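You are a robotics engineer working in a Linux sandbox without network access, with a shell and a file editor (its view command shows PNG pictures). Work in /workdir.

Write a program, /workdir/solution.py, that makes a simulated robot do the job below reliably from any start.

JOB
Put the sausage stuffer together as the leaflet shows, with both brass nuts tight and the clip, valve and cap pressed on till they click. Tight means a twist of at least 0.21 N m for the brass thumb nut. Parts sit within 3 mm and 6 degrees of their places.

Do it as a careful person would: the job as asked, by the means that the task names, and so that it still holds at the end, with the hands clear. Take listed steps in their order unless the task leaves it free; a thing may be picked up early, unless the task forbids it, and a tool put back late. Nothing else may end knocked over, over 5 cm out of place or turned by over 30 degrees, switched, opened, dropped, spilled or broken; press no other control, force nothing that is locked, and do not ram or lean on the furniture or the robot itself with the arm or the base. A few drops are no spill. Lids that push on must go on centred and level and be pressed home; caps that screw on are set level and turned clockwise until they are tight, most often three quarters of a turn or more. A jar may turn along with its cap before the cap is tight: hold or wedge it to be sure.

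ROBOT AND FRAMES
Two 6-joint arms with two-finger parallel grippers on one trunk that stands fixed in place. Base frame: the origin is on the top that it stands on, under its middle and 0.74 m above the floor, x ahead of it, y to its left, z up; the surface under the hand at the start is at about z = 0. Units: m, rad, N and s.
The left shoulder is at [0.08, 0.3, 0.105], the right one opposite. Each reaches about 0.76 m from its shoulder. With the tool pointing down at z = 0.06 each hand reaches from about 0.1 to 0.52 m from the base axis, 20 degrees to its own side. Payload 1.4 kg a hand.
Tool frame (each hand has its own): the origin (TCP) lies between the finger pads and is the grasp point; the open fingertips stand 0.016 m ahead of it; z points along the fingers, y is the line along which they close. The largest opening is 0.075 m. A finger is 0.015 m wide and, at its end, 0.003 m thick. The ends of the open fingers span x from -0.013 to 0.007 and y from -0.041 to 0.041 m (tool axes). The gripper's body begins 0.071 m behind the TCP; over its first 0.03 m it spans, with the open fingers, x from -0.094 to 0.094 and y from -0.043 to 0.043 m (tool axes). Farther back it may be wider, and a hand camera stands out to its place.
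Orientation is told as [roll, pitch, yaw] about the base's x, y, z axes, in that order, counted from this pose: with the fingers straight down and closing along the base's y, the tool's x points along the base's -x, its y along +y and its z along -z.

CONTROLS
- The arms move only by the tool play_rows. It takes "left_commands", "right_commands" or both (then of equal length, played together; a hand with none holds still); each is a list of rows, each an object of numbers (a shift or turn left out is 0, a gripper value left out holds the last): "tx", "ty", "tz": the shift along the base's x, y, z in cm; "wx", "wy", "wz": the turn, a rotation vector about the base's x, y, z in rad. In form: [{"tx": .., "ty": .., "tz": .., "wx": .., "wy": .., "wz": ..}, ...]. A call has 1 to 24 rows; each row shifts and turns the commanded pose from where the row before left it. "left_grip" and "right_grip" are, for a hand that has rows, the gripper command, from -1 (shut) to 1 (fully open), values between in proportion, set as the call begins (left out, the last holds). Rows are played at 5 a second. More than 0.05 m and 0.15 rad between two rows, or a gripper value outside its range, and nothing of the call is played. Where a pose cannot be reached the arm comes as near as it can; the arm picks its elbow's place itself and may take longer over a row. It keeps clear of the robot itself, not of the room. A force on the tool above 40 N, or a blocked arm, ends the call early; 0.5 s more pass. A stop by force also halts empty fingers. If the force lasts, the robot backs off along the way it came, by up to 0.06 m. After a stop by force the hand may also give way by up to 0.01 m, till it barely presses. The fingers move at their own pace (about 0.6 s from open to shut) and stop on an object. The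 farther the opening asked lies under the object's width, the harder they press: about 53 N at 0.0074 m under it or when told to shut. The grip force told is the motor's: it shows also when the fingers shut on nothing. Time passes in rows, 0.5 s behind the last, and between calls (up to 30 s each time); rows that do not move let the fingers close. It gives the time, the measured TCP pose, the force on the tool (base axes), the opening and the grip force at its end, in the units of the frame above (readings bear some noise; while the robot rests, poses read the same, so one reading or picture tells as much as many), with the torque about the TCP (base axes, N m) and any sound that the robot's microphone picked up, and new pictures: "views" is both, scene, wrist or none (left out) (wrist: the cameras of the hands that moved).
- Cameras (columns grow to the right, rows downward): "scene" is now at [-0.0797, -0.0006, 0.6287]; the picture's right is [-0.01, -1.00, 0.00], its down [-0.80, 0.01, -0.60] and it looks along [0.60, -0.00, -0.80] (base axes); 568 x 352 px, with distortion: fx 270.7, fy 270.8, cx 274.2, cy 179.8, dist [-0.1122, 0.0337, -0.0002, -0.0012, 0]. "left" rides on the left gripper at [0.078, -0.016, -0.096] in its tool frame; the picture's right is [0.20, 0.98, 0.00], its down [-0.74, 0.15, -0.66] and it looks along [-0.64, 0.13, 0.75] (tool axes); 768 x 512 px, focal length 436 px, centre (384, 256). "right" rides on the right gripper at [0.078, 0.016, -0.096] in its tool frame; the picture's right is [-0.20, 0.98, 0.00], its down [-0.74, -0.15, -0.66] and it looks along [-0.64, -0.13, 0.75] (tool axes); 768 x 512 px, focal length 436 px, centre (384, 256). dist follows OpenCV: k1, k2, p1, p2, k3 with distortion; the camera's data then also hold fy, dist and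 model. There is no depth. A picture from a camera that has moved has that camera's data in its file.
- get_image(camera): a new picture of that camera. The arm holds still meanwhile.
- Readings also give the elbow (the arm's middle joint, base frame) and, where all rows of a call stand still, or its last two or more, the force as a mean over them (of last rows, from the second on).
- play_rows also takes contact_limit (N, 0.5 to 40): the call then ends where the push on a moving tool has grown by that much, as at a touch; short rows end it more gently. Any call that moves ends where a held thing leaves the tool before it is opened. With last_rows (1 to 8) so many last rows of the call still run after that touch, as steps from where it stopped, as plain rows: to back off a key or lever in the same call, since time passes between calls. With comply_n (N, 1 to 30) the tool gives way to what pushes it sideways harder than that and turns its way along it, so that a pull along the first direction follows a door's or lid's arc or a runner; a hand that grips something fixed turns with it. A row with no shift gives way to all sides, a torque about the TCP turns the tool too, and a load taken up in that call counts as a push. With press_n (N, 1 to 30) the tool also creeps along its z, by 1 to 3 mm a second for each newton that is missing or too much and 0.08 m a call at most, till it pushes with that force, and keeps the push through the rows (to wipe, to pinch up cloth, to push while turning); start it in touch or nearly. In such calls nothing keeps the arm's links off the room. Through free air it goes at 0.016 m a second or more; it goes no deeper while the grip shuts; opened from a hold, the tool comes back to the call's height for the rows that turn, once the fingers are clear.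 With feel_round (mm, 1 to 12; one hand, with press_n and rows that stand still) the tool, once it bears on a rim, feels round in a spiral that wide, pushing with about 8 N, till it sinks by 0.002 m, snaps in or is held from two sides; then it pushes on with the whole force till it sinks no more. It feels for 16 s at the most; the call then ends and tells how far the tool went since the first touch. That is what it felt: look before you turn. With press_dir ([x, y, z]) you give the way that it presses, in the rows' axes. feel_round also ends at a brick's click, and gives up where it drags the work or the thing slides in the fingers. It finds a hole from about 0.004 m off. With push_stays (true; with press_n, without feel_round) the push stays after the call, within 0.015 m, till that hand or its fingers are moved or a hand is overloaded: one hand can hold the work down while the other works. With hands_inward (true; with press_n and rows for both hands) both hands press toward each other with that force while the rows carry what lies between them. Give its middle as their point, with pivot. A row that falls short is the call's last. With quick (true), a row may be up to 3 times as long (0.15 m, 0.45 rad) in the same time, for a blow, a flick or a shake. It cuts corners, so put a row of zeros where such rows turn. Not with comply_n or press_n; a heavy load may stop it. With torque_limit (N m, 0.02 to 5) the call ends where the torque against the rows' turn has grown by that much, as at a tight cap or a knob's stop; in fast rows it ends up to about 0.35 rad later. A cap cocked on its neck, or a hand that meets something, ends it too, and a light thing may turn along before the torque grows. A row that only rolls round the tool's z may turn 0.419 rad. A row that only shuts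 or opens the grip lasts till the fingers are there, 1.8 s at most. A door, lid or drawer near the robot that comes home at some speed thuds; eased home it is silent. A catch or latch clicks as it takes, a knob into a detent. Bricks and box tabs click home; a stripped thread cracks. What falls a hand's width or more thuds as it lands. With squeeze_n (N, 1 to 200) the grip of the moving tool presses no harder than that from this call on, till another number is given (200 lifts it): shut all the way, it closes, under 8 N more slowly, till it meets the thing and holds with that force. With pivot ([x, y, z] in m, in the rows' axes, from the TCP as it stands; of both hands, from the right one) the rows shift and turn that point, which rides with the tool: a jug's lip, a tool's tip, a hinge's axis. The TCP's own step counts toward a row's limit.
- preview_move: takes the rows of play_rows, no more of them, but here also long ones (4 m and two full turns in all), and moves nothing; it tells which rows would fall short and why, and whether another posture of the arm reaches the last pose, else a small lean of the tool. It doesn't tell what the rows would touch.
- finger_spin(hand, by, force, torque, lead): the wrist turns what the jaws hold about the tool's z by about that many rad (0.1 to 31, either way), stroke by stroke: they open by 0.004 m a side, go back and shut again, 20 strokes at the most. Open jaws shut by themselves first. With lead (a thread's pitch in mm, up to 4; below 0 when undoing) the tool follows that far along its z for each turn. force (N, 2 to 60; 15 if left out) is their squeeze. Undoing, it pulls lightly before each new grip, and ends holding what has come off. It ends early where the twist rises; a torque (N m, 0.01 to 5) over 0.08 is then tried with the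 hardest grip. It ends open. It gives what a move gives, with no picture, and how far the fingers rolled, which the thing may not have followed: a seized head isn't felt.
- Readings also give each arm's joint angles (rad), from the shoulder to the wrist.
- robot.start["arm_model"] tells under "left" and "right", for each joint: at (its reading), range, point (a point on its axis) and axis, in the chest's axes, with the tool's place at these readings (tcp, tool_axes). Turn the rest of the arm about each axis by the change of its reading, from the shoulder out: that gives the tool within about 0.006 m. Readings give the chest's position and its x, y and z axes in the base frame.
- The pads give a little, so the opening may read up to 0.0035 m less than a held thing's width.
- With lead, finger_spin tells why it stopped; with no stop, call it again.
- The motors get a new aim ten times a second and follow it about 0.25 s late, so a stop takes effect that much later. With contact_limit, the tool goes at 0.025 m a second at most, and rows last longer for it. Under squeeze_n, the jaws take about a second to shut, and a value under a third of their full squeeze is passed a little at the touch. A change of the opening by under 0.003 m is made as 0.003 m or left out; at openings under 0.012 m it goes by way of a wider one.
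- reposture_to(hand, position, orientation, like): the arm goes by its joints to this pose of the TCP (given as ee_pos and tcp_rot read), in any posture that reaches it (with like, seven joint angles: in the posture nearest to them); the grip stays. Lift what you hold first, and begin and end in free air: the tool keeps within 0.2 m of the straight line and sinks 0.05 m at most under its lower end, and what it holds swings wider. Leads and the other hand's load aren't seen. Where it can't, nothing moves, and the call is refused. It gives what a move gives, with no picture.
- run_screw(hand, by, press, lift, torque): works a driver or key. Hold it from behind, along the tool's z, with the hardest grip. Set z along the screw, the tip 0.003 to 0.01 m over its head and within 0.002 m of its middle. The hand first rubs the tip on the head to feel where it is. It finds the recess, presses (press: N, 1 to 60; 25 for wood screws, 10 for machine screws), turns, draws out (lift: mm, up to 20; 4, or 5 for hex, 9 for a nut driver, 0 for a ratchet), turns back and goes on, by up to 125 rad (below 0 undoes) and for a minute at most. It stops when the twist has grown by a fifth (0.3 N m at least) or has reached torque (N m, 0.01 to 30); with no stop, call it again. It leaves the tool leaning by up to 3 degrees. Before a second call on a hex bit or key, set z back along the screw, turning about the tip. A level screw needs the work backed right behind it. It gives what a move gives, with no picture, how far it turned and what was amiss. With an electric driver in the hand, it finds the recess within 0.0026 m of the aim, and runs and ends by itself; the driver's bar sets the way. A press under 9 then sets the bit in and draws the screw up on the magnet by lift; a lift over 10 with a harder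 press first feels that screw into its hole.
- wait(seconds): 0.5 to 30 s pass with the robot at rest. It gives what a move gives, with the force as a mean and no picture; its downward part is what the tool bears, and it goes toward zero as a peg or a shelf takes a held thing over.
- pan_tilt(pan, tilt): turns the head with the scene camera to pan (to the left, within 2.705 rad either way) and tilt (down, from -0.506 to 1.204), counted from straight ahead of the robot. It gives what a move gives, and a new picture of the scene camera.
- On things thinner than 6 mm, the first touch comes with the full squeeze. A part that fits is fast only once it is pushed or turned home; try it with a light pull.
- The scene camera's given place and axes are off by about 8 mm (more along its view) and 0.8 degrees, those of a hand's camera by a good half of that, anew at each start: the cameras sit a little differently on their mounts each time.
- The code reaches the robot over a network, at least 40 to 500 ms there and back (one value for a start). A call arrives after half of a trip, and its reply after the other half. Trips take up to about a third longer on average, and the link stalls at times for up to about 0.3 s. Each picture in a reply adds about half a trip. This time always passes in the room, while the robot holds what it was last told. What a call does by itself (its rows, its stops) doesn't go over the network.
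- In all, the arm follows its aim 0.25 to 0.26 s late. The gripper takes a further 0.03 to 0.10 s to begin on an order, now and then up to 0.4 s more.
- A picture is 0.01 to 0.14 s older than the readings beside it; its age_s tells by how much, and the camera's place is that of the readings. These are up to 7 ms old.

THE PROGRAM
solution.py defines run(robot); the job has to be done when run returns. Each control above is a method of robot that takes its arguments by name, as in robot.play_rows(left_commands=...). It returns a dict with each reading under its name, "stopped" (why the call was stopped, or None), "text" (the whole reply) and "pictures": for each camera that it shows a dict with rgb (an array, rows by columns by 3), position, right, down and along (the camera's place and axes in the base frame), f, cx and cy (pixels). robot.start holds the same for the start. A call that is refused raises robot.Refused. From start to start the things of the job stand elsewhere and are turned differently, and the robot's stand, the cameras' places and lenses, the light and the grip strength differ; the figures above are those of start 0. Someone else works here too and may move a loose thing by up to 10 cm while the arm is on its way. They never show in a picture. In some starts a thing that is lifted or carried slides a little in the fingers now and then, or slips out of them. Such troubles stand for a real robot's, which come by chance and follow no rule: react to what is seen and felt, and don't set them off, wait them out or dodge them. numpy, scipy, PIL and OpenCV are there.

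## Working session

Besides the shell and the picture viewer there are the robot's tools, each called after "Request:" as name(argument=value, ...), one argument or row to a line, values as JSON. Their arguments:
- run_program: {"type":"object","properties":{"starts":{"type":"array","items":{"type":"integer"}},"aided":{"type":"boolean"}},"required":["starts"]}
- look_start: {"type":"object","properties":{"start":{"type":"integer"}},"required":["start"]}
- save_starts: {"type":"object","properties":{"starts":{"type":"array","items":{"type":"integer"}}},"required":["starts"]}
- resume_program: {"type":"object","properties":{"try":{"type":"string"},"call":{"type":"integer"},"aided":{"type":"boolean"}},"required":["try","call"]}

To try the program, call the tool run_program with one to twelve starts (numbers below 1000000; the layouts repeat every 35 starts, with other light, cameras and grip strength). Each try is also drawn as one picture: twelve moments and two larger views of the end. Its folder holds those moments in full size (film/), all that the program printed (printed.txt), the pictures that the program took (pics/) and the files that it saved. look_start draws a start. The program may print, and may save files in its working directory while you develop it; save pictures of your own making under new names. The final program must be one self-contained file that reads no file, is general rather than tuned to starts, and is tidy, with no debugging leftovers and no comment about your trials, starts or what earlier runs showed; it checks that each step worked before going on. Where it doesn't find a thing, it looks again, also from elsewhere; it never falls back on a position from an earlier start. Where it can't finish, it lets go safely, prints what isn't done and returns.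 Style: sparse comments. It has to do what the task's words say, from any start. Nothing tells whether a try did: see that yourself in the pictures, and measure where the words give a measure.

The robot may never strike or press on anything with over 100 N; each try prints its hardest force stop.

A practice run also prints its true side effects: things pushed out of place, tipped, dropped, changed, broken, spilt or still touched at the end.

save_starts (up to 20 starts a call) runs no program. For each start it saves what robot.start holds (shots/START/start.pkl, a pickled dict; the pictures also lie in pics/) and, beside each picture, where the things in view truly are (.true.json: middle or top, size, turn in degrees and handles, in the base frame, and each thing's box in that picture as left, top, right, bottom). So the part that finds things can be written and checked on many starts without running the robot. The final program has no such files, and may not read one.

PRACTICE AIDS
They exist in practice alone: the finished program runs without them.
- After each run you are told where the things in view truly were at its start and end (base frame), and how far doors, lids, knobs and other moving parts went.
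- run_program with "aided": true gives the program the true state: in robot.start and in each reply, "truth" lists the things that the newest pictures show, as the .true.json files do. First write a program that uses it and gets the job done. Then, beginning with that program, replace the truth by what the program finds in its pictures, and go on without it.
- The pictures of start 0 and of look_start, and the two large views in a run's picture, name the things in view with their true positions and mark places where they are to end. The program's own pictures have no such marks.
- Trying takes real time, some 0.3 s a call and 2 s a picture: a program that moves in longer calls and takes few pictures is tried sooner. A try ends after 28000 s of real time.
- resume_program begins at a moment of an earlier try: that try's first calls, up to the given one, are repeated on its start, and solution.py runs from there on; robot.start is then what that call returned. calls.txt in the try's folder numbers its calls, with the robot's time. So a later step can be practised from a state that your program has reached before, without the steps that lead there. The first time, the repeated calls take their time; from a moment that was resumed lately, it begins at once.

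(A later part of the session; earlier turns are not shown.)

```bash
cd /workdir && wc -l src/*.py && cat src/d_arm.py && cat src/g_motion.py
```

```text
   241 src/a_geometry.py
   140 src/b_shapes.py
   102 src/d_arm.py
   159 src/e_filter.py
   306 src/f_vision.py
   162 src/g_motion.py
   273 src/h_world.py
   209 src/i_find.py
   333 src/j_plan.py
    71 src/k_steps.py
   439 src/m_handle.py
   177 src/n_job.py
  2612 total


# ---------------------------------------------------------------- the arms' geometry

LOW = np.array([-2.583, -1.536, 0.38, -1.536, 0.035, -2.059])
HIGH = np.array([3.019, 2.059, 3.054, 1.536, 3.107, 2.059])
STRETCH = np.array([0, 0, 0.1, 0, 0, 0])
LINKS = np.array([[0.02, 0, 0], [0, 0, 0.264], [-0.06, 0, 0.245], [0, 0, 0.0741], [0, 0, 0], [0.044, 0, 0.1662]])
FULL_OPENING = 0.075
# Cross-sections of a finger: z, back and front x, inner and outer offset from the pad (mm)
FINGER = np.array([(-59, -65.8, 8.9, 2.3, 24.6), (-13.8, -27.4, 8.1, 0, 6.4), (11.5, -9.7, 7.6, 0, 2.2),
                   (14, -3.1, 7.1, -0.5, 1.8)])


def shoulder(side):
    return np.array([0.06, 0.3 * side, 0.105])


def chain(side, q):
    """The joints' points (the last is the TCP), their axes and the tool's pose."""
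    turns = (rz(-side * q[..., 0]), ry(q[..., 1]), ry(q[..., 2]), ry(q[..., 3]),
             rx(-side * (q[..., 4] - np.pi / 2)), rz(-side * q[..., 5]))
    R, points, axes = np.eye(3), [shoulder(side) + 0 * q[..., :1]], []
    for turn, link, axis in zip(turns, LINKS, (-side * EZ, EY, EY, EY, -side * EX, -side * EZ)):
        R = R @ turn
        axes.append(R @ axis)
        points.append(points[-1] + R @ link)
    return np.stack(points, -2), np.stack(axes, -2), pose(points[-1], R)


def forward(side, q):
    return chain(side, q)[2]


def inverse(side, T):
    """Joint angles for tool poses; out of reach, the elbow lies beyond its limits."""
    w = T[..., :3, 3] - T[..., :3, :3] @ LINKS[5] - shoulder(side)
    heading = np.arctan2(w[..., 1], w[..., 0])
    M = rz(-heading) @ T[..., :3, :3]
    pitch = np.arctan2(M[..., 0, 2], M[..., 2, 2]) % (2 * np.pi)
    u = norm(w[..., :2]) - LINKS[0, 0] - LINKS[3, 2] * np.sin(pitch)
    v = w[..., 2] - LINKS[3, 2] * np.cos(pitch)
    upper, fore = norm(LINKS[1:3])
    cosine = (u * u + v * v - upper ** 2 - fore ** 2) / (2 * upper * fore)
    bend = np.arccos(np.clip(cosine, -1, 1)) - np.sqrt(2 * np.maximum(cosine - 1, 0))
    lift = np.arctan2(u, v) - np.arctan2(fore * np.sin(bend), upper + fore * cosine)
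    elbow = bend + np.arctan2(-LINKS[2, 0], LINKS[2, 2])
    return np.stack([-side * heading, lift, elbow, pitch - lift - elbow,
                     np.pi / 2 + side * np.arcsin(np.clip(M[..., 1, 2], -1, 1)),
                     -side * np.arctan2(M[..., 1, 0], M[..., 1, 1])], -1)


def gravity_torques(points, axes):
    middles = (points[1:6] + points[2:7]) / 2
    moments = np.cross(middles[None] - points[:6, None], -9.81 * EZ) * np.array([1.47, 0.98, 0.47, 0.4, 0.6])[:, None]
    return (np.einsum('jkc,jc->jk', moments, axes) * np.triu(np.ones((6, 5)), -1)).sum(1)


def finger_lofts(opening, sections=FINGER):
    lofts = []
    for s in (-1, 1):
        pad = opening / MM / 2
        rings = [[(front, s * (pad + inner), z), (front, s * (pad + outer), z),
                  (back, s * (pad + 0.4 * inner + 0.6 * outer), z), (back, s * (pad + inner), z)][::s]
                 for z, back, front, inner, outer in sections]
        lofts.append((BLACK, np.array(rings + [[np.mean(rings[-1], 0)] * 4])))
    return lofts


HAND_BODY = [(BLACK, box(-70, 10, -62, 62, -77, -54)), (BLACK, box(-94, -15, -43, 43, -101, -71)),
             (BLACK, lathe([(0, -200), (32, -200), (32, -77), (0, -77)], at=(-44, 0, 0), n=12))]


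@functools.lru_cache(200)
def hand_mesh(opening_mm):
    return Mesh(finger_lofts(opening_mm * MM) + HAND_BODY)


@functools.lru_cache(200)
def hand_balls(opening_mm):
    """Balls (centre, radius) that cover a hand and its camera; they are finest at the fingertips."""
    sections = np.r_[FINGER[:2], [(10, -13, 7.5, 0, 3.2), (16, -8, 7, 0, 3)]]
    fingers = Mesh(finger_lofts(opening_mm * MM, sections))
    fine, coarse = fingers.surface(3.5 * MM)[0], fingers.surface(9 * MM)[0]
    groups = [(fine[fine[:, 2] > -0.012], 0), (coarse[coarse[:, 2] <= -0.012], 2 * MM),
              (Mesh(HAND_BODY).surface(20 * MM)[0], 7 * MM),
              ([(x, y, -0.1) for x in (0.02, 0.05, 0.078) for y in (-0.016, 0.016)], 20 * MM)]
    return np.concatenate([np.c_[p, np.full(len(p), r)] for p, r in groups])


def link_balls(side, q):
    points = chain(side, q)[0]
    forearm = points[..., 2, :] + (rz(-side * q[..., 0]) @ ry(q[..., 1] + q[..., 2]))[..., 0] * LINKS[2, 0]
    spans = ((points[..., 1, :], points[..., 2, :], 0.05), (forearm, points[..., 3, :], 0.042),
             (points[..., 3, :], points[..., 4, :], 0.042))
    return np.stack([np.concatenate([a + (b - a) * t, r + 0 * a[..., :1]], -1)
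                     for a, b, r in spans for t in np.linspace(0, 1, 6)], -2)


def placed_balls(T, balls):
    centres = balls[:, :3] @ np.swapaxes(T[..., :3, :3], -1, -2) + T[..., None, :3, 3]
    return np.concatenate([centres, np.broadcast_to(balls[:, 3:], centres[..., :1].shape)], -1)


# ---------------------------------------------------------------- moving an arm

TOOL_DOWN = np.diag([-1.0, 1, -1])
ROW_KEYS = ('tx', 'ty', 'tz', 'wx', 'wy', 'wz')
JOINT_WEIGHT = np.array([1.0, 1.0, 0.8, 0.5, 0.45, 0.3])
# By how much each joint trails its aim, how much that varies, and how far a load pulls it off (rad)
FRICTION = np.array([1.0, 2.0, 3.0, 8.5, 5.5, 7.0]) * 1e-3
SCATTER = np.array([1.0, 2.5, 3.0, 3.5, 2.5, 3.0]) * 1e-3
DROOP = np.array([1, 6, 10, 30, 20, 10]) * 1e-3
STIFFNESS = np.array([250, 300, 300, 30, 22, 12])


class Trouble(Exception):
    pass


class Missing(Trouble):
    def __init__(self, body):
        super().__init__(f'the {body.kind} is not where it was')
        self.body = body


def within_limits(q):
    if np.maximum(LOW - q, q - HIGH).max() > 0.12:
        raise Trouble('a pose is out of reach')
    return np.clip(q, LOW + 0.005, HIGH - 0.005)


class Arm:
    """Drives one soft arm so that its true tool, as calibrated, follows poses in the base frame."""

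    def __init__(self, world, name, start):
        self.world, self.name, self.side = world, name, 1 if name == 'left' else -1
        self.calibration = Calibration(world.belief, self.side, inverse(self.side, self.told_pose(start)))
        self.read(start)
        self.told_mount = inv(self.told_pose(start)) @ Picture(start['pictures'][name]).told
        self.camera = Node(world.belief, self.told_mount, spread(4.5, 0.3), self.calibration)
        self.aim, self.bias, self.doubt = self.q, np.zeros(6), SCATTER ** 2
        self.held, self.grasped, self.held_width, self.table_tone, self.barred = None, None, 0, None, []

    def told_pose(self, reply):
        roll, pitch, yaw = reply[self.name + '_tcp_rot']
        return pose(reply[self.name + '_ee_pos'], rz(yaw) @ ry(pitch) @ rx(roll) @ TOOL_DOWN)

    def moved_to(self, told):
        self.calibration.moved_to(inverse(self.side, told))

    def read(self, reply):
        self.moved_to(self.told_pose(reply))
        self.width, self.joints = reply[self.name + '_width'], reply[self.name + '_joint angles']
        self.force, self.torque = (np.array(reply[f'{self.name}_ft_{key}']) for key in ('force', 'torque'))

    @property
    def q(self):
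        return self.calibration.q

    @property
    def T(self):
        return self.calibration.T

    @property
    def angles(self):
        return inverse(self.side, self.T)

    @property
    def gap_mm(self):
        return round(self.width / MM)

    @property
    def empty(self):
        return self.width < min(0.45 * self.held_width, 4 * MM)

    def play(self, aims, **options):
        """Sends joint aims as rows; gives the reason if the robot stopped early."""
        poses = [forward(self.side, self.aim)]
        for q in aims:
            poses += line(poses[-1], forward(self.side, q), 0.048, 0.145)
        for k in range(0, len(poses) - 1, 24):
            reply = self.world.call('play_rows', **self.rows(poses[k:k + 25]), **options)
            stopped = reply['stopped'] or ('a row fell short' if 'out of reach' in reply['text'] else None)
            if stopped or 'press_n' in options:
                self.relax()
                return stopped
        self.aim = aims[-1]
        return None

    def rows(self, poses):
        steps = [np.r_[100 * (B[:3, 3] - A[:3, 3]), rotvec(B[:3, :3] @ A[:3, :3].T)] for A, B in zip(poses, poses[1:])]
        return {self.name + '_commands': [dict(zip(ROW_KEYS, step.round(5).tolist())) for step in steps]}

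    def allowed(self, poses):
        """Asks the robot's guard against self-collision about a way, and remembers the posture that it bars."""
        poses = np.array(poses)[np.unique(np.linspace(len(poses) - 1, 0, 24).round().astype(int))]
        aims = within_limits(np.array([self.aim] + [self.calibration.reading_for(T) + self.bias for T in poses]))
        short = re.search(r'\(row (\d+)', self.world.call('preview_move', **self.rows(forward(self.side, aims)))['text'])
        if short:
            note('barred', self.name, short.string[:200])
            self.barred.append(inverse(self.side, poses[int(short[1]) - 1]))
        return not short

    def relax(self):
        """Puts the aim, which a stop or a press leaves unknown, where the arm is."""
        self.aim = np.clip(self.q + self.bias, LOW + 0.005, HIGH - 0.005)
        T = forward(self.side, self.aim)
        R = T[:3, :3] @ TOOL_DOWN
        angles = np.arctan2(R[2, 1], R[2, 2]), -np.arcsin(R[2, 0]), np.arctan2(R[1, 0], R[0, 0])
        try:
            self.world.call('reposture_to', hand=self.name, position=T[:3, 3].tolist(),
                            orientation=np.array(angles).tolist(), like=self.joints)
        except Trouble as trouble:
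            note('RELAX', trouble)
            self.doubt = self.doubt + DROOP ** 2

    def follow(self, poses, **options):
        return self.steer([self.calibration.reading_for(T) for T in poses], **options)

    def steer(self, readings, rest=2, wait=0, free=True, **options):
        """Moves through free air, leading each joint by its friction and learning its lasting error."""
        aims, start, last = [], self.q, self.q
        lead = np.clip(self.aim - self.q - self.bias, -FRICTION, FRICTION)
        for q in readings:
            lead = lead + (FRICTION * np.sign(q - last) - lead) * np.minimum(abs(q - last) / 0.001, 1)
            aims.append(within_limits(q + self.bias + lead))
            last = q
        stopped = self.play([self.aim] * wait + aims + aims[-1:] * rest, **options)
        if free and not stopped:
            self.doubt = self.doubt + (0.35 * SCATTER) ** 2 + (DROOP * min(norm(self.q - start), 0.5)) ** 2
            gain = self.doubt / (self.doubt + SCATTER ** 2 + FRICTION ** 2 * (abs(self.q - start) < SCATTER))
            self.bias += gain * (self.aim - self.q - lead - self.bias)
            self.doubt *= 1 - gain
        return stopped

    def glide(self, goal, step=0.012, **options):
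        return self.follow(line(self.T, goal, step), **options)

    def miss(self, goal, point):
        return apply(goal, point) - apply(self.T, point)

    def settle(self, goal, point=np.zeros(3), within=0.7 * MM, tries=4, **options):
        for _ in range(tries):
            if norm(self.miss(goal, point)) < within and norm(twist_between(self.T, goal)[3:]) < 0.8 * DEG:
                break
            if self.glide(goal, **options):
                break

    def lean(self, base, force, point):
        """Offsets the aim so that the joints' springs push a point of the tool with a force, and no other way."""
        points, axes, T = chain(self.side, self.q)
        aim = base + np.cross(axes, apply(T, point) - points[:6]) @ force / STIFFNESS
        return self.play([np.clip(q, LOW + 0.005, HIGH - 0.005) for q in ((self.aim + aim) / 2, aim, aim, aim)])

    def jaws(self, opening, squeeze=200):
        return {'squeeze_n': squeeze, self.name + '_grip': 2 * min(opening / FULL_OPENING, 1) - 1}

    def grip(self, opening, squeeze=200):
        self.play([self.aim], **self.jaws(opening, squeeze))

    def changed_load(self):
        self.calibration.shake(0.7)
        self.doubt = self.doubt + DROOP ** 2
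```

```bash
cd /workdir && cat src/h_world.py
```

```text
# ---------------------------------------------------------------- the scene

KINDS = ('frame', 'leaflet', 'board', 'barrel', 'yoke', 'piston', 'crank', 'pan', 'horn', 'clip', 'rod', 'cap',
         'nut', 'nut', 'valve')
LEAST_SUPPORT = dict(rod=0.3, barrel=0.38, pan=0.38, crank=0.38, nut=0.38, leaflet=0.35)
LEAST_COLOUR = dict(rod=0, barrel=0.05, pan=0, crank=0.1)
FAR = 0.06
RIVAL_SLACK, RIVAL_MARGIN = ((3, 3, 0.3), (0.4, 0.4, 8)), 28
CRUISING_FLOOR, CLUTTER_HEIGHT, TALL_HEIGHT, GROUND_CELL = 0.035, 0.032, 0.28, 0.01
GROUND = np.stack(np.meshgrid(np.arange(0, 80), np.arange(-75, 76), 0, indexing='ij'), -1)[:, :, 0] * GROUND_CELL
PARKED = np.array([-0.5, -0.35, 1.2, 1.2, 1.57, 0])


def loaded_hand(opening, load):
    balls = hand_balls(round(opening / MM))
    return balls if load is None else np.r_[balls, np.c_[load, np.full(len(load), 1.5 * MM)]]


def ground_value(grid, points):
    cells = np.clip(np.round((points[..., :2] - GROUND[0, 0, :2]) / GROUND_CELL), 0, np.array(grid.shape) - 1).astype(int)
    return grid[cells[..., 0], cells[..., 1]]


def upright_spread(T, shape, shift, turn):
    """A twist covariance from deviations along and about the base's axes, at a body's middle."""
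    A = adjoint(inv(T) @ pose(apply(T, shape.mesh.centre)))
    return A @ spread(shift, turn) @ A.T


class Body(Node):
    def __init__(self, belief, kind):
        super().__init__(belief, np.eye(4), spread(1, 1))
        self.kind, self.shape, self.known, self.fitted = kind, shapes()[kind], False, False
        self.origin, self.step, self.inspections = None, None, 0
        self.rivals, self.sights, self.ghosts, self.glimpses = [], [], [], []

    @property
    def middle(self):
        return apply(self.T, self.shape.mesh.centre)

    def upright_spread(self, shift, turn):
        return upright_spread(self.T, self.shape, shift, turn)

    def shows_in(self, seen, share=1.0):
        least = share * LEAST_SUPPORT.get(self.kind, 0.42) + 0.13 * seen.latitude
        return (seen.support >= least and seen.surprise < 28 * share ** 4
                and (self.parent is not None or seen.colour >= LEAST_COLOUR.get(self.kind, 0.2)))

    @property
    def doubtful(self):
        """Whether it has yet to be reviewed from another side, or might lie in another way."""
        twice = any(a @ b < np.cos(20 * DEG) for a, b in itertools.combinations(self.sights, 2))
        return self.kind != 'leaflet' and self.parent is None and (bool(self.rivals) or not twice)

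    def covers(self, spot):
        return self.kind != 'board' and norm((apply(self.T, self.shape.cloud) - spot)[:, :2]).min() < 0.015

    def lose(self):
        self.put(self.guess(), 0)
        self.known, self.rivals, self.sights, self.glimpses, self.inspections = False, [], [], [], 0

    def set_down(self, T, shift, turn):
        self.put(Guess(T), 0)
        self.loosen(self.upright_spread(shift, turn))
        self.known = True


class World:
    def __init__(self, robot):
        self.robot, self.belief, self.clicks = robot, Filter(), 0
        self.arms = [Arm(self, name, robot.start) for name in ('left', 'right')]
        self.head = Node(self.belief, Picture(robot.start['pictures']['scene']).told, spread(8, 0.8))
        self.bodies = [Body(self.belief, kind) for kind in KINDS]
        self.relief, self.paper = np.zeros(GROUND.shape[:2]), np.zeros(GROUND.shape[:2], bool)
        self.unseen, self.clutter = np.ones_like(self.relief), np.ones_like(self.relief)
        self.parts = [body for body in self.bodies if body.kind not in ('leaflet', 'board')]
        self.mishaps, self.searched = [], []

    def __getitem__(self, kind):
        return self.bodies[KINDS.index(kind)]

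    @property
    def known(self):
        return [body for body in self.bodies if body.known]

    def riders(self, body):
        return [other for other in self.known if other is not body and other.rides_on(body)]

    @property
    def floor(self):
        """How high the hands keep on their ways: above all that has not been found."""
        heights = [body.shape.corners[:, 2].max() + 0.02 for body in self.bodies
                   if not body.known and body.kind != 'leaflet']
        return max([CRUISING_FLOOR, *heights])

    def other(self, arm):
        return self.arms[arm is self.arms[0]]

    def call(self, control, **arguments):
        try:
            reply = getattr(self.robot, control)(**arguments)
        except self.robot.Refused as refusal:
            raise Trouble(f'{control} was refused: {refusal}')
        if 'time_s' in reply:
            for arm in self.arms:
                arm.read(reply)
        self.clicks += bool(re.search('heard:.*(click|snap)', reply['text']))
        return reply

    def blockers(self, camera, *but):
        """The meshes that may hide things from a camera, posed in its frame."""
        items = [(hand_mesh(arm.gap_mm), arm.T) for arm in self.arms]
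        items += [(body.shape.mesh, body.T) for body in self.known if body not in but]
        view = inv(camera)
        return [(mesh, view @ T) for mesh, T in items]

    def find_mount(self, arm, data):
        """Finds where a hand's camera sits, from the fingers that it shows."""
        picture = Picture(data)
        arm.table_tone = picture.table_tone
        fingers = Shape(finger_lofts(arm.width, np.r_[[0.7 * FINGER[0] + 0.3 * FINGER[1]], FINGER[1:]]))
        guess = arm.camera.guess().inverse() @ arm.calibration.guess()
        seen = sight(picture, fingers, guess.T, self.belief.covariance(guess), [])
        if seen and seen.support > 0.3:
            self.belief.absorb(guess, seen.information, seen.pull)

    def picture(self, arm):
        picture = Picture(self.call('get_image', camera=arm.name)['pictures'][arm.name], arm.table_tone)
        arm.moved_to(picture.told @ inv(arm.told_mount))
        if not arm.held:
            picture.blank(picture.silhouette(hand_mesh(arm.gap_mm), inv(arm.camera.local)))
        return picture

    def sight(self, picture, camera, body, slack=0):
        guess = camera.guess().inverse() @ body.guess()
        return sight(picture, body.shape, guess.T, self.belief.covariance(guess) + slack, self.blockers(camera.T, body))

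    def measure(self, picture, camera, body, in_focus):
        """Fits a body in a picture and takes the result in. Gives whether it was seen."""
        seen, slack = self.sight(picture, camera, body), 0
        if seen is None or 0 < seen.length < (40 if in_focus else 120):
            return False
        there = body.shows_in(seen)
        if in_focus and not there:
            farther = self.sight(picture, camera, body, self.slack(body))
            if body.shows_in(farther) and (farther.support > seen.support + 0.08 or seen.surprise > 12):
                seen, slack, there = farther, self.slack(body), True
            else:
                there = body.shows_in(seen, 0.8)
        note('      saw' if there else '      MISSED', body.kind, seen, np.any(slack), in_focus)
        if there:
            body.loosen(slack)
            self.belief.absorb(camera.guess().inverse() @ body.guess(), seen.information, seen.pull)
        return there

    def reconsider(self, picture, camera, body):
        """Weighs the rival ways in which a body may lie and drops the worst. Gives whether another has won."""
        guess, blockers, ways = camera.guess().inverse() @ body.guess(), self.blockers(camera.T, body), []
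        for lead, relative in [(0, np.eye(4)), *body.rivals]:
            prior = guess @ relative
            covariance = self.belief.covariance(prior) + upright_spread(body.T @ relative, body.shape, *RIVAL_SLACK)
            seen = (len(body.rivals) < 5 and sight(picture, body.shape, prior.T, covariance, blockers)
                    or Sighting(picture, body.shape, prior.T, covariance, blockers, prior.T, 10))
            ways.append((lead + seen.evidence, relative, seen))
        own, kept = ways[0], []
        for way in sorted(ways, key=lambda way: -way[0]):
            if all(body.shape.angle_between(way[2].T, other[2].T) > 12 * DEG for other in kept):
                kept.append(own if body.shape.angle_between(way[2].T, own[2].T) < 12 * DEG else way)
        top, relative, seen = kept[0]
        if camera is self.head:
            kept = [(max(score, top - RIVAL_MARGIN / 2), T, fit) for score, T, fit in kept]
        elif not body.shows_in(seen):
            return False
        body.rivals = [(score - top, inv(relative) @ T) for score, T, _ in kept[1:] if score > top - RIVAL_MARGIN]
        note('rivals', body.kind, 'switched' * (seen is not own[2]), [int(way[0] - top) for way in kept[1:4]], len(body.rivals))
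        if seen is not own[2]:
            body.put(body.guess() @ relative, 0)
            body.loosen(body.upright_spread(*RIVAL_SLACK))
        return seen is not own[2]

    def vacated(self, picture, camera, body):
        """Whether bare table shows where a loose body should be."""
        guess = camera.guess().inverse() @ body.guess()
        if body.parent or body.kind == 'rod' or np.trace(self.belief.covariance(guess)[:3, :3]) > body.shape.mesh.radius ** 2 / 3:
            return False
        points, colours, areas = showing_patches(picture, body.shape, guess.T, self.blockers(camera.T, body))
        areas = areas * (colours == body.shape.key)
        bare = picture.material_at(TABLE, apply(guess.T, points))
        return (areas.sum() > 50 and len(points) > 0.12 * len(body.shape.patches[0])
                and bare @ areas > (0.45 if body.kind in ('frame', 'board') else 0.75) * areas.sum())

    def lose(self, body):
        note('LOST', body.kind)
        if not body.known:
            return
        if body.doubtful:
            body.ghosts.append(body.middle)
        self.unseen = np.maximum(self.unseen, 0.03 + np.exp(-(norm(GROUND - body.middle) / 0.15) ** 2))
        self.searched = [item for item in self.searched if norm(item[0] - body.middle) > 0.15]
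        body.lose()

    def look(self, arm, *focus):
        """Takes a picture, updates all that it shows and gives the bodies that were found."""
        self.latest = picture = self.picture(arm)
        for held in (a.held for a in self.arms if a.held):
            held.loosen(spread(0.2, 0.25))
        found = set()
        for body in sorted(self.known, key=lambda body: (body.kind == 'leaflet', bool(body.rivals), body.kind == 'board')):
            if body.kind == 'leaflet' and not found:
                break
            there = self.measure(picture, arm.camera, body, body in focus)
            if body.rivals and self.reconsider(picture, arm.camera, body):
                there = self.measure(picture, arm.camera, body, body in focus)
            if there:
                found.add(body)
        for body in self.known:
            twins = [other for other in self.known if other.kind == body.kind and other is not body
                     and norm(other.middle - body.middle) < 0.012 and body.parent is None]
            if twins or body not in found and self.vacated(picture, arm.camera, body):
                self.lose(body)
        return found

    def slack(self, body):
        """How far a body may have shifted unnoticed."""
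        if body.parent is None:
            return body.upright_spread((6, 6, 0.3), (0.5, 0.5, 6))
        return body.upright_spread(3, 8 if isinstance(body.parent, Calibration) else 4)

    def altitude(self, tools, opening, load=None):
        """How far a hand and its load are above the table and its clutter."""
        balls = placed_balls(tools, loaded_hand(opening, load))
        return (balls[..., 2] - balls[..., 3] - ground_value(self.relief, balls)).min(-1)

    def clearance(self, arm, tools, opening, load=None, ignore=(), others=None, taper=0.0, berth=0.03):
        """The least gap that an arm, its hand and its load leave at each tool pose; wide gaps count as FAR.

        With a taper, gaps count for less the farther they are from the fingertips, as a turn of the tool uses them up.
        """
        if len(tools) > 60:
            return np.concatenate([self.clearance(arm, batch, opening, load, ignore, others, taper, berth)
                                   for batch in np.array_split(tools, len(tools) // 50 + 1)])
        angles, hand = inverse(arm.side, tools), loaded_hand(opening, load)
        balls = np.concatenate([placed_balls(tools, hand), link_balls(arm.side, angles)[:, 2:]], 1)
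        weights = 1 / (1 + taper * np.clip(np.r_[norm(hand[:, :3]), np.ones(16)] - 0.02, 0, 0.1))
        centres, radii = np.ascontiguousarray(np.moveaxis(balls[..., :3], -1, 0)), balls[..., 3]
        lows, highs = centres - radii, centres + radii
        guard = guard_gap(arm.side, angles, balls[:, np.r_[:len(hand):8, len(hand) - 130:len(hand)]], balls[:, -12:]) + 0.012
        gap = np.min([np.full(len(tools), FAR), (lows[2] * weights).min(1), np.maximum(0.22 * guard, guard - 0.021),
                      *(0.2 * norm((angles - q) * JOINT_WEIGHT) - 0.02 for q in arm.barred + arm.crowded)], 0)

        def near(points, margin):
            low, high = points.min(0)[:, None] - margin, points.max(0)[:, None] + margin
            rows = np.flatnonzero(((bounds[1] > low) & (bounds[0] < high)).all(0))
            i, j = np.nonzero(((highs[:, rows] > low[..., None]) & (lows[:, rows] < high[..., None])).all(0))
            return rows[i], j

        bounds, other = (lows.min(2), highs.max(2)), self.other(arm)
        others = np.array([other.T] if others is None else others)
        for theirs in (link_balls(other.side, inverse(other.side, others)).reshape(-1, 4),
                       placed_balls(others, hand_balls(other.gap_mm)).reshape(-1, 4)):
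            i, j = near(theirs[:, :3], theirs[:, 3].max() + berth + 0.025)
            d, k = cKDTree(theirs[:, :3]).query(centres[:, i, j].T, distance_upper_bound=0.12 + berth)
            np.minimum.at(gap, i, d - radii[i, j] - np.r_[theirs[:, 3], 0][k] - berth)
        for body in self.bodies:
            if body.known and body not in ignore and body.parent is not arm.calibration:
                T = body.T
                i, j = near(apply(T, body.shape.corners), 0.025)
                if len(i):
                    d = body.shape.distance(apply(inv(T), centres[:, i, j].T)) - radii[i, j]
                    np.minimum.at(gap, i, (d - (0.004 if body.kind == 'leaflet' else 0)) * weights[j])
        return gap
```

```bash
cd /workdir && cat src/j_plan.py src/k_steps.py
```

```text
# ---------------------------------------------------------------- planning paths, views and grasps

CRUISING_GAP, LEAST_GAP = 0.014, 0.0012
APPROACH, NEAR = 0.075, 0.028
NARROW, RELEASE = 0.007, 0.003
STOPOVER, DEAD_END = 2.5, 25
PAD_CORNERS = np.array([(-9, -14), (7, 15.5)])
HAND_CORNERS = np.array([(-0.008, 0.016, 1), (0.007, 0.016, 1), (-0.066, -0.059, 1), (-0.098, -0.067, 1),
                         (0.092, -0.086, 1)])

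Hold = collections.namedtuple('Hold', 'arm tool site turn')
Move = collections.namedtuple('Move', 'body hold stopover')


def backed(T, distance):
    return T @ pose(-distance * EZ)


def detours(arm, ends, count, rng):
    """Joint angles scattered about the straight way between two postures, mostly above it."""
    between = ends[0] + np.clip(rng.uniform(-0.4, 1.4, (count, 1)), 0, 1) * (ends[1] - ends[0])
    scale = rng.uniform(0.05, 1, (count, 1))
    moved = shifted(forward(arm.side, between), scale * rng.normal((0, 0, 0.1), (0.11, 0.11, 0.06), (count, 3)))
    bent = between + scale * (rng.normal(0, 0.2, (count, 6)) / JOINT_WEIGHT ** 0.6 + (0, -0.3, -0.15, 0, 0, 0))
    return np.r_[inverse(arm.side, moved), bent]


def plan_path(world, arm, goal):
    """Tool poses along straight joint moves that keep clear of everything; a lazy roadmap finds the corners."""
    load = apply(arm.held.local, arm.held.shape.cloud) if arm.held else None
    ends = np.array([arm.angles, inverse(arm.side, goal)])
    within_limits(ends[1])

    def margins(tools):
        return np.c_[world.clearance(arm, tools, arm.width, load), world.altitude(tools, arm.width, load)]

    def between(a, b, step):
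        return forward(arm.side, np.linspace(a, b, int(abs((b - a) * JOINT_WEIGHT).max() / step) + 2)[1:])

    def free(tools):
        leeway = end_margins - 1.5 * MM + 0.2 * norm(tools[:, None, :3, 3] - end_poses[:, :3, 3])[..., None]
        good = (margins(tools) >= np.minimum(leeway.min(1), (CRUISING_GAP, world.floor))).all(1)
        if arm.held and arm.held.kind == 'barrel':
            good &= (tools @ arm.held.local)[:, 2, 2] > np.cos(28 * DEG)
        return good

    end_poses, rng = forward(arm.side, ends), np.random.default_rng(0)
    end_margins, nodes, checked = margins(end_poses), ends, {}
    exits = [exit for d in (0.025, 0.05, 0.09, 0.14) for exit in (shifted(end_poses, d * EZ), backed(end_poses, d))]
    for count in (0, 20, 60, 150, 300):
        extra = detours(arm, ends, count, rng) if count else inverse(arm.side, np.concatenate(exits))
        extra = extra[arm.calibration.room(extra) > 0.04]
        for batch in np.array_split(extra, len(extra) // 50 + 1):
            nodes = np.r_[nodes, batch[free(forward(arm.side, batch))]] if len(batch) else nodes
        lengths = norm((nodes[:, None] - nodes) * JOINT_WEIGHT) + 0.05
        for (i, j), passable in checked.items():
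            lengths[i, j] = lengths[j, i] = lengths[i, j] * passable
        for _ in range(40 + count):
            before = csgraph.dijkstra(lengths ** (1.5 if count > 20 else 1), indices=1, return_predecessors=True)[1]
            route = [0]
            while before[route[-1]] >= 0:
                route.append(before[route[-1]])
            if len(route) == 1:
                break
            for i, j in zip(route, route[1:]):
                if (i, j) not in checked:
                    checked[i, j] = free(between(nodes[i], nodes[j], 0.02)).all()
                if not checked[i, j]:
                    lengths[i, j] = lengths[j, i] = 0
                    break
            else:
                legs = [between(nodes[i], nodes[j], 0.035 if arm.held else 0.05) for i, j in zip(route, route[1:])]
                return [T for leg in legs for T in (*leg, leg[-1])][:-1]
    raise Trouble('there is no free path')


def reach_cost(arm, tools, lenience=0):
    """A cost for being near a joint's limit at any of the poses along the last but two axis."""
    room = arm.calibration.room(inverse(arm.side, tools)).min(-1)
    return np.where(room > 0.045 - 0.035 * lenience, np.maximum(1 - room / 0.25, 0) ** 2 * 2.5, np.inf)


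def gap_cost(gap, lenience=0):
    return np.where(gap > LEAST_GAP - 2 * MM * lenience, np.maximum(1 - gap / (6 * MM), 0) ** 2 * 4, np.inf)


def clutter_cost(world, tools, opening):
    return np.clip(-world.altitude(tools, opening) / 0.003, 0, 8)


def mishap_cost(world, tools):
    """A cost for tool poses like those at which something went wrong before."""
    cost = np.zeros(len(tools))
    for T in world.mishaps:
        apart = norm(tools[:, :3, 3] - T[:3, 3]) / 0.03, norm((tools[:, :3, :3] - T[:3, :3]).reshape(-1, 9)) / 0.6
        cost += 2 * np.exp(-apart[0] ** 2 - apart[1] ** 2)
    return cost


def plan_view(world, arm, marks, distance, unlike=(), subject=None, others=None, berth=0.04):
    """A tool pose whose camera shows the marks, from a direction unlike the given ones."""
    middle = marks.mean(0)
    heading = np.arctan2(*(middle - shoulder(arm.side))[1::-1])
    grid = np.array(list(itertools.product(
        np.arange(-100, 101, 25), np.arange(-20, 81, 16), (-35, 0, 35), (-0.35, 0, 0.35), (1, 1.25, 1.5))))
    R = rz(heading) @ rx(grid[:, 2] * DEG) @ ry(-grid[:, 1] * DEG) @ rz(grid[:, 0] * DEG) @ TOOL_DOWN
    rays = unit(np.c_[grid[:, 3], np.full(len(grid), -0.27), np.ones(len(grid))]) @ arm.camera.local[:3, :3].T
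    sights = np.einsum('nij,nj->ni', R, rays)
    tools = pose(middle - sights * distance * grid[:, 4:] - R @ arm.camera.local[:3, 3], R)
    cost = reach_cost(arm, tools[:, None]) + 0.3 * norm((inverse(arm.side, tools) - arm.angles) * JOINT_WEIGHT)
    cost += 1.5 * (grid[:, 4] - 1) + abs(grid[:, 3]) + 2 * (sights[:, 2] + 0.72) ** 2
    for direction in unlike:
        cost += 2.5 * (sights @ unit(direction)) ** 2
    order = np.argsort(cost)[:np.isfinite(cost).sum()]
    best, best_cost = None, np.inf
    for batch in np.split(order, range(60, len(order), 60)):
        if not len(batch) or cost[batch[0]] > best_cost:
            break
        batch = batch[world.altitude(tools[batch], arm.width) > world.floor + 0.01]
        for k in batch[world.clearance(arm, tools[batch], arm.width, others=others, berth=berth) > 0.018]:
            if cost[k] < best_cost:
                camera = tools[k] @ arm.camera.local
                blockers = world.blockers(camera, subject)
                blockers[world.arms.index(arm)] = hand_mesh(arm.gap_mm), inv(arm.camera.local)
                p = apply(inv(camera), marks)
                lost = hidden(p, blockers, 4 * MM) | (abs(p[:, :2]) > p[:, 2:] * (0.82, 0.54)).any(1)
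                if lost.mean() < 0.8 and cost[k] + 5 * lost.mean() < best_cost:
                    best, best_cost = tools[k], cost[k] + 5 * lost.mean()
    return best


class Grasps:
    """All the tool poses, in a part's frame, that pinch it at one of its sites."""

    def __init__(self, shape):
        poses, details, sites = [], [], []
        leans, offsets = np.arange(-170, 181, 10), list(itertools.product((-5, -1, 3), (5, 9, 12, 14.5, 17)))
        if shape.mesh.radius < 0.013:
            offsets = list(itertools.product(np.arange(-7, 6, 1.5), np.arange(9, 18, 1.5)))
        for site, flip, lean in itertools.product(shape.sites, (1, -1)[:1 + (len(shape.alike) == 1)],
                                                  leans[abs(leans) <= shape.lean]):
            y = flip * np.asarray(site.axis)
            z = rot(y * lean * DEG) @ -EZ
            x = np.cross(y, z)
            face = np.array([u * site.half_length * np.cross(y, EZ) + v * site.half_height * EZ
                             for u in np.linspace(-1, 1, 9) for v in np.linspace(-1, 1, 9)]) @ np.c_[x, z]
            for offset in offsets:
                depth = np.minimum(face + offset - PAD_CORNERS[0], PAD_CORNERS[1] - face - offset).min(1)
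                touch = face[depth > 1.5]
                if len(touch) and np.ptp(touch, axis=0).max() > 3:
                    weak = np.maximum(1 - norm(np.ptp(touch, axis=0)) / 14, 0) + np.maximum(1 - depth.max() / 6, 0)
                    cost = site.cost + 2 * weak ** 2 + (lean / 50) ** 2 + 0.02 * norm(np.subtract(offset, (-1, 6)))
                    poses.append(pose((site.centre - np.c_[x, z] @ offset) * MM, np.c_[x, y, z]))
                    details.append((site.width * MM, cost))
                    sites.append(site)
        poses, details = np.array(poses), np.array(details)
        keep = np.ones(len(poses), bool)
        for width, distance in itertools.product(set(details[:, 0]), (0, 0.012, 0.03)):
            for k in np.array_split(np.flatnonzero(keep & (details[:, 0] == width)), len(poses) // 200 + 1):
                balls = placed_balls(backed(poses[k], distance), hand_balls(round(self.opening(width) / MM)))
                keep[k] = (shape.distance(balls[..., :3]) - balls[..., 3]).min(1) > 2 * MM
        self.poses, self.widths, self.costs = poses[keep], *details[keep].T
        self.sites = list(itertools.compress(sites, keep))

    @staticmethod
    def opening(width):
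        return min(width + 0.014, FULL_OPENING)


@functools.lru_cache()
def grasps_of(shape):
    return Grasps(shape)


class Holds:
    """What it costs to take or leave a part at some poses with each grasp; collisions are checked on demand."""

    def __init__(self, world, arm, body, parts, rise, picking, holds=None, widths=None, ignore=()):
        grasps = grasps_of(body.shape)
        self.world, self.arm, self.parts, self.rise, self.picking = world, arm, parts, rise, picking
        self.holds, self.widths = (grasps.poses, grasps.widths) if holds is None else (holds, widths)
        self.lenience = holds is not None
        self.backs, self.ignore = (0.012, 0.035, APPROACH) if picking else (0.012, 0.04), (body, *ignore)
        upward = np.einsum('pi,hij->phj', parts[:, 2, :3], self.holds[:, :3]) + parts[:, None, 2, 3:] * (0, 0, 0, 1)
        lowest = (upward[..., [0, 2, 3]] @ HAND_CORNERS.T).min(-1) - abs(upward[..., 1]) * (self.widths / 2 + 0.008)
        self.cost, self.checked = np.full(lowest.shape, np.inf), np.zeros(lowest.shape, bool)
        rows, columns = np.nonzero((upward[..., 2] < -0.15) & (lowest > LEAST_GAP - 3 * MM * self.lenience))
        tools = parts[rows] @ self.holds[columns]
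        stations = np.stack([tools, shifted(tools, rise), backed(tools, self.backs[-1])], 1)
        self.cost[rows, columns] = (reach_cost(arm, stations, self.lenience) + 0.5 * (1 + upward[rows, columns, 2])
                                    + mishap_cost(world, tools))

    def gaps(self, tools, width, opening):
        stations = [(backed(tools, d), opening) for d in (0, *self.backs)]
        stations += [(shifted(tools, t * self.rise), width) for t in (0.5, 1)]
        gap, parked = np.full(len(tools), FAR), [forward(-self.arm.side, PARKED)]
        for poses, jaws in stations:
            left = gap > -2 * MM * self.lenience
            if left.any():
                gap[left] = np.minimum(gap[left], self.world.clearance(
                    self.arm, poses[left], jaws, ignore=self.ignore, others=parked, taper=12 if self.picking else 30))
        return gap

    def confirm(self, rows, columns):
        fresh = ~self.checked[rows, columns]
        for width in set(self.widths[columns[fresh]]):
            k = fresh & (self.widths[columns] == width)
            tools = self.parts[rows[k]] @ self.holds[columns[k]]
            if self.picking:
                cost = gap_cost(self.gaps(tools, width, Grasps.opening(width)))
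                tight = cost > 1.5
                cost[tight] = np.minimum(cost[tight], 1.5 + gap_cost(self.gaps(tools[tight], width, width + NARROW)))
            else:
                cost = gap_cost(self.gaps(tools, width, width + RELEASE) + 0.7 * MM, self.lenience)
            self.cost[rows[k], columns[k]] += cost + clutter_cost(self.world, tools, width)
        self.checked[rows, columns] = True


def cheapest(base, *ends):
    """The grasp that costs least at all ends together: its cost, its index and the pose to use at each end."""
    while True:
        total = base + sum(end.cost.min(0) for end in ends)
        order = np.argsort(total)[:min(24, np.isfinite(total).sum())]
        if not len(order):
            return np.inf, None, None
        rows = [end.cost[:, order].argmin(0) for end in ends]
        if all(end.checked[r[0], order[0]] for end, r in zip(ends, rows)):
            return total[order[0]], order[0], [r[0] for r in rows]
        for end, r in zip(ends, rows):
            end.confirm(r, order)


def free_spots(world, body):
    """Places on the table, within easy reach, that leave room round a part."""
    spots = np.array(list(itertools.product(np.arange(0.14, 0.47, 0.02), np.arange(-0.38, 0.39, 0.02), [0.01])))
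    room = np.min([norm(spots[:, :2] - shoulder(side)[:2]) - 0.11 for side in (1, -1)], 0)
    room = np.minimum(room, ground_value(ndimage.distance_transform_edt(world.relief == 0) * GROUND_CELL, spots) - 0.02)
    for other in world.bodies:
        if other.known and other is not body:
            room = np.minimum(room, cKDTree(apply(other.T, other.shape.cloud)[:, :2]).query(spots[:, :2])[0])
    spare, chosen = room - body.shape.mesh.radius, []
    for k in np.argsort(0.1 * abs(spots[:, 0] - 0.3) - np.minimum(spare, 0.05)):
        if spare[k] > 0.018 and all(norm(spots[k] - c) > 0.075 for c in chosen):
            chosen.append(spots[k])
    return np.array(chosen[:12]).reshape(-1, 3) * (1, 1, 0)


def resting_poses(shape, spots, rests, step=30):
    poses = []
    for rest in rests:
        centred = shifted(rest, apply(rest, shape.mesh.centre) * (-1, -1, 0))
        turns = rz(np.arange(0, 1 if shape.round and abs(rest[2, 2]) > 0.9 else 360, step) * DEG)
        poses += [pose(spot, R) @ centred for spot in spots for R in turns]
    return np.array(poses).reshape(-1, 4, 4)


def best_leg(body, starts, ends):
    """The cost of the best way to carry a part from one set of poses to another, and the hold for it."""
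    grasps = grasps_of(body.shape)
    legs = [(*cheapest(grasps.costs, start, end), start) for start, end in zip(starts, ends)]
    cost, grasp, rows, start = min(legs, key=lambda leg: leg[0])
    if grasp is None:
        return np.inf, None
    turn = body.shape.alike[rows[0]]
    return cost, Hold(start.arm, turn @ grasps.poses[grasp], grasps.sites[grasp], turn)


def holds_at(world, body, T, rise, picking, ignore=()):
    return [Holds(world, arm, body, T @ body.shape.alike, rise, picking, ignore=ignore) for arm in world.arms]


def plan_stopover(world, body, picks, seats, limit):
    """The cheapest move to a free place on the table, counting the way on to the seats if any are given."""
    shape, costs = body.shape, grasps_of(body.shape).costs
    stops = resting_poses(shape, free_spots(world, body), shape.rests if shape.round else shape.rests[:1])
    holds = [holds_at(world, body, T, 0.03 * EZ, True) for T in stops]

    def hope(there):
        first, second = (min((costs + a.cost.min(0) + b.cost.min(0)).min() for a, b in zip(there, ends))
                         for ends in (picks, seats or there))
        return STOPOVER + first + min(second, DEAD_END)

    move, hopes = None, np.array([hope(there) for there in holds])
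    for _ in range(25):
        if not len(hopes) or hopes.min() >= limit:
            break
        k = hopes.argmin()
        cost, hold = best_leg(body, picks, holds[k])
        cost += STOPOVER + min(best_leg(body, holds[k], seats or holds[k])[0], DEAD_END)
        if cost < limit:
            limit, move = cost, Move(body, hold, stops[k])
        hopes = np.array([hope(there) if old < limit else old for old, there in zip(hopes, holds)])
        hopes[k] = np.inf
    return move


def plan_move(world, body, seat, rise):
    """The next move toward seating a part: straight there, by way of the table, or clearing away a neighbour."""
    lift = lift_for(world, body)
    picks, seats = holds_at(world, body, body.T, lift, True), holds_at(world, body, seat, rise, False)
    cost, hold = best_leg(body, picks, seats)
    move = Move(body, hold, None) if hold else None
    if best_leg(body, picks, picks)[1]:
        least = best_leg(body, seats, seats)[0]
        if cost > least + STOPOVER:
            move = plan_stopover(world, body, picks, seats, cost) or move
        return move
    loose = [other for other in world.bodies if other.known and other.shape.sites and not other.fitted
             and other is not body]
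    loose.sort(key=lambda other: norm(other.middle - body.middle) - other.shape.mesh.radius)
    for count in (1, 2):
        for others in itertools.combinations(loose[:4], count):
            picks = holds_at(world, body, body.T, lift, True, others)
            if best_leg(body, picks, picks)[1]:
                for other in others:
                    move = move or plan_stopover(world, other, holds_at(world, other, other.T, lift_for(world, other),
                                                                        True), None, np.inf)
            if move:
                return move
    return None


def lift_for(world, body):
    """How far a part has to go straight up to come free of where it is."""
    heights = np.arange(0.02, 0.11, 0.005)
    gaps = np.full(len(heights), FAR)
    cloud = apply(body.T, body.shape.cloud) + heights[:, None, None] * EZ
    for other in world.bodies:
        if other.known and other is not body and other.kind != 'leaflet':
            gaps = np.minimum(gaps, other.shape.distance(apply(inv(other.T), cloud)).min(1))
    return (heights[np.argmax(gaps > 6 * MM)] + 0.008) * EZ


# ---------------------------------------------------------------- the leaflet

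class Step:
    """A part's seat on its parent, how far out of it the two first meet (mm) and the push that sends it home (N)."""

    def __init__(self, name, body, parent, seat, entry, push=0, way_out=EZ, clicks=False):
        self.name, self.body, self.parent, self.push, self.clicks = name, body, parent, push, clicks
        self.local, self.entry, self.way_out = pose(np.multiply(seat, MM)), entry * MM, way_out
        self.nose, self.tried = way_out * (body.shape.mesh.vertices @ way_out).min(), False
        body.step = self

    @property
    def seat(self):
        return self.parent.T @ self.local

    @property
    def out(self):
        return self.parent.T[:3, :3] @ self.way_out

    @property
    def rise(self):
        return self.out * (self.entry + 0.012)

    @property
    def height(self):
        return (self.body.T - self.seat)[:3, 3] @ self.out

    @property
    def turn(self):
        """Of the turns that leave the part alike, the one that it has on its seat."""
        alike = self.body.shape.alike
        return alike[np.einsum('nij,ij->n', alike[:, :3, :3], (inv(self.seat) @ self.body.T)[:3, :3]).argmax()]

    def error(self):
        """How far the part is from its seat, as a twist in the seat's axes."""
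        twist = twist_between(self.seat, self.body.T @ inv(self.turn))
        twist[5] *= not self.body.shape.round
        return twist

    @property
    def dip(self):
        return min(self.entry - 1.5 * MM, 4 * MM)

    @property
    def engaged(self):
        error = self.error()
        return (norm(np.cross(error[:3], self.way_out)) < 5 * MM and norm(error[3:]) < 15 * DEG
                and -6 * MM < self.height < self.entry - 0.6 * self.dip)

    def seated(self, shift=2.5 * MM, turn=5 * DEG):
        error = self.error()
        return norm(np.cross(error[:3], self.way_out)) < shift and self.height < shift and norm(error[3:]) < turn


def leaflet_steps(world):
    frame, barrel, piston, yoke, rod = (world[kind] for kind in ('frame', 'barrel', 'piston', 'yoke', 'rod'))
    nuts = [body for body in world.bodies if body.kind == 'nut']
    return [Step('drip pan', world['pan'], frame, (0, -115, 14), 3.2),
            Step('barrel', barrel, frame, (0, 0, 14), 12),
            Step('horn', world['horn'], barrel, (0, -46, 23.3), 34),
            Step('clip', world['clip'], barrel, (0, -48.5, 32.2), 8.9, 32, clicks=True),
            Step('piston', piston, barrel, (0, 0, 73), 22, 12),
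            Step('valve', world['valve'], piston, VENT, 4.8, 32, clicks=True),
            Step('yoke', yoke, frame, (0, 0, 143.8), 27.2),
            Step('first nut', nuts[0], frame, (-70, 0, 153.6), 17.7),
            Step('second nut', nuts[1], frame, (70, 0, 153.6), 17.7),
            Step('rod', rod, yoke, (0, 0, -44.5), 89.5),
            Step('cap', world['cap'], rod, (0, 0, 119), 10.5, 32, clicks=True),
            Step('crank', world['crank'], yoke, (16, -43.9, 28.2), 24, way_out=-EY)]
```

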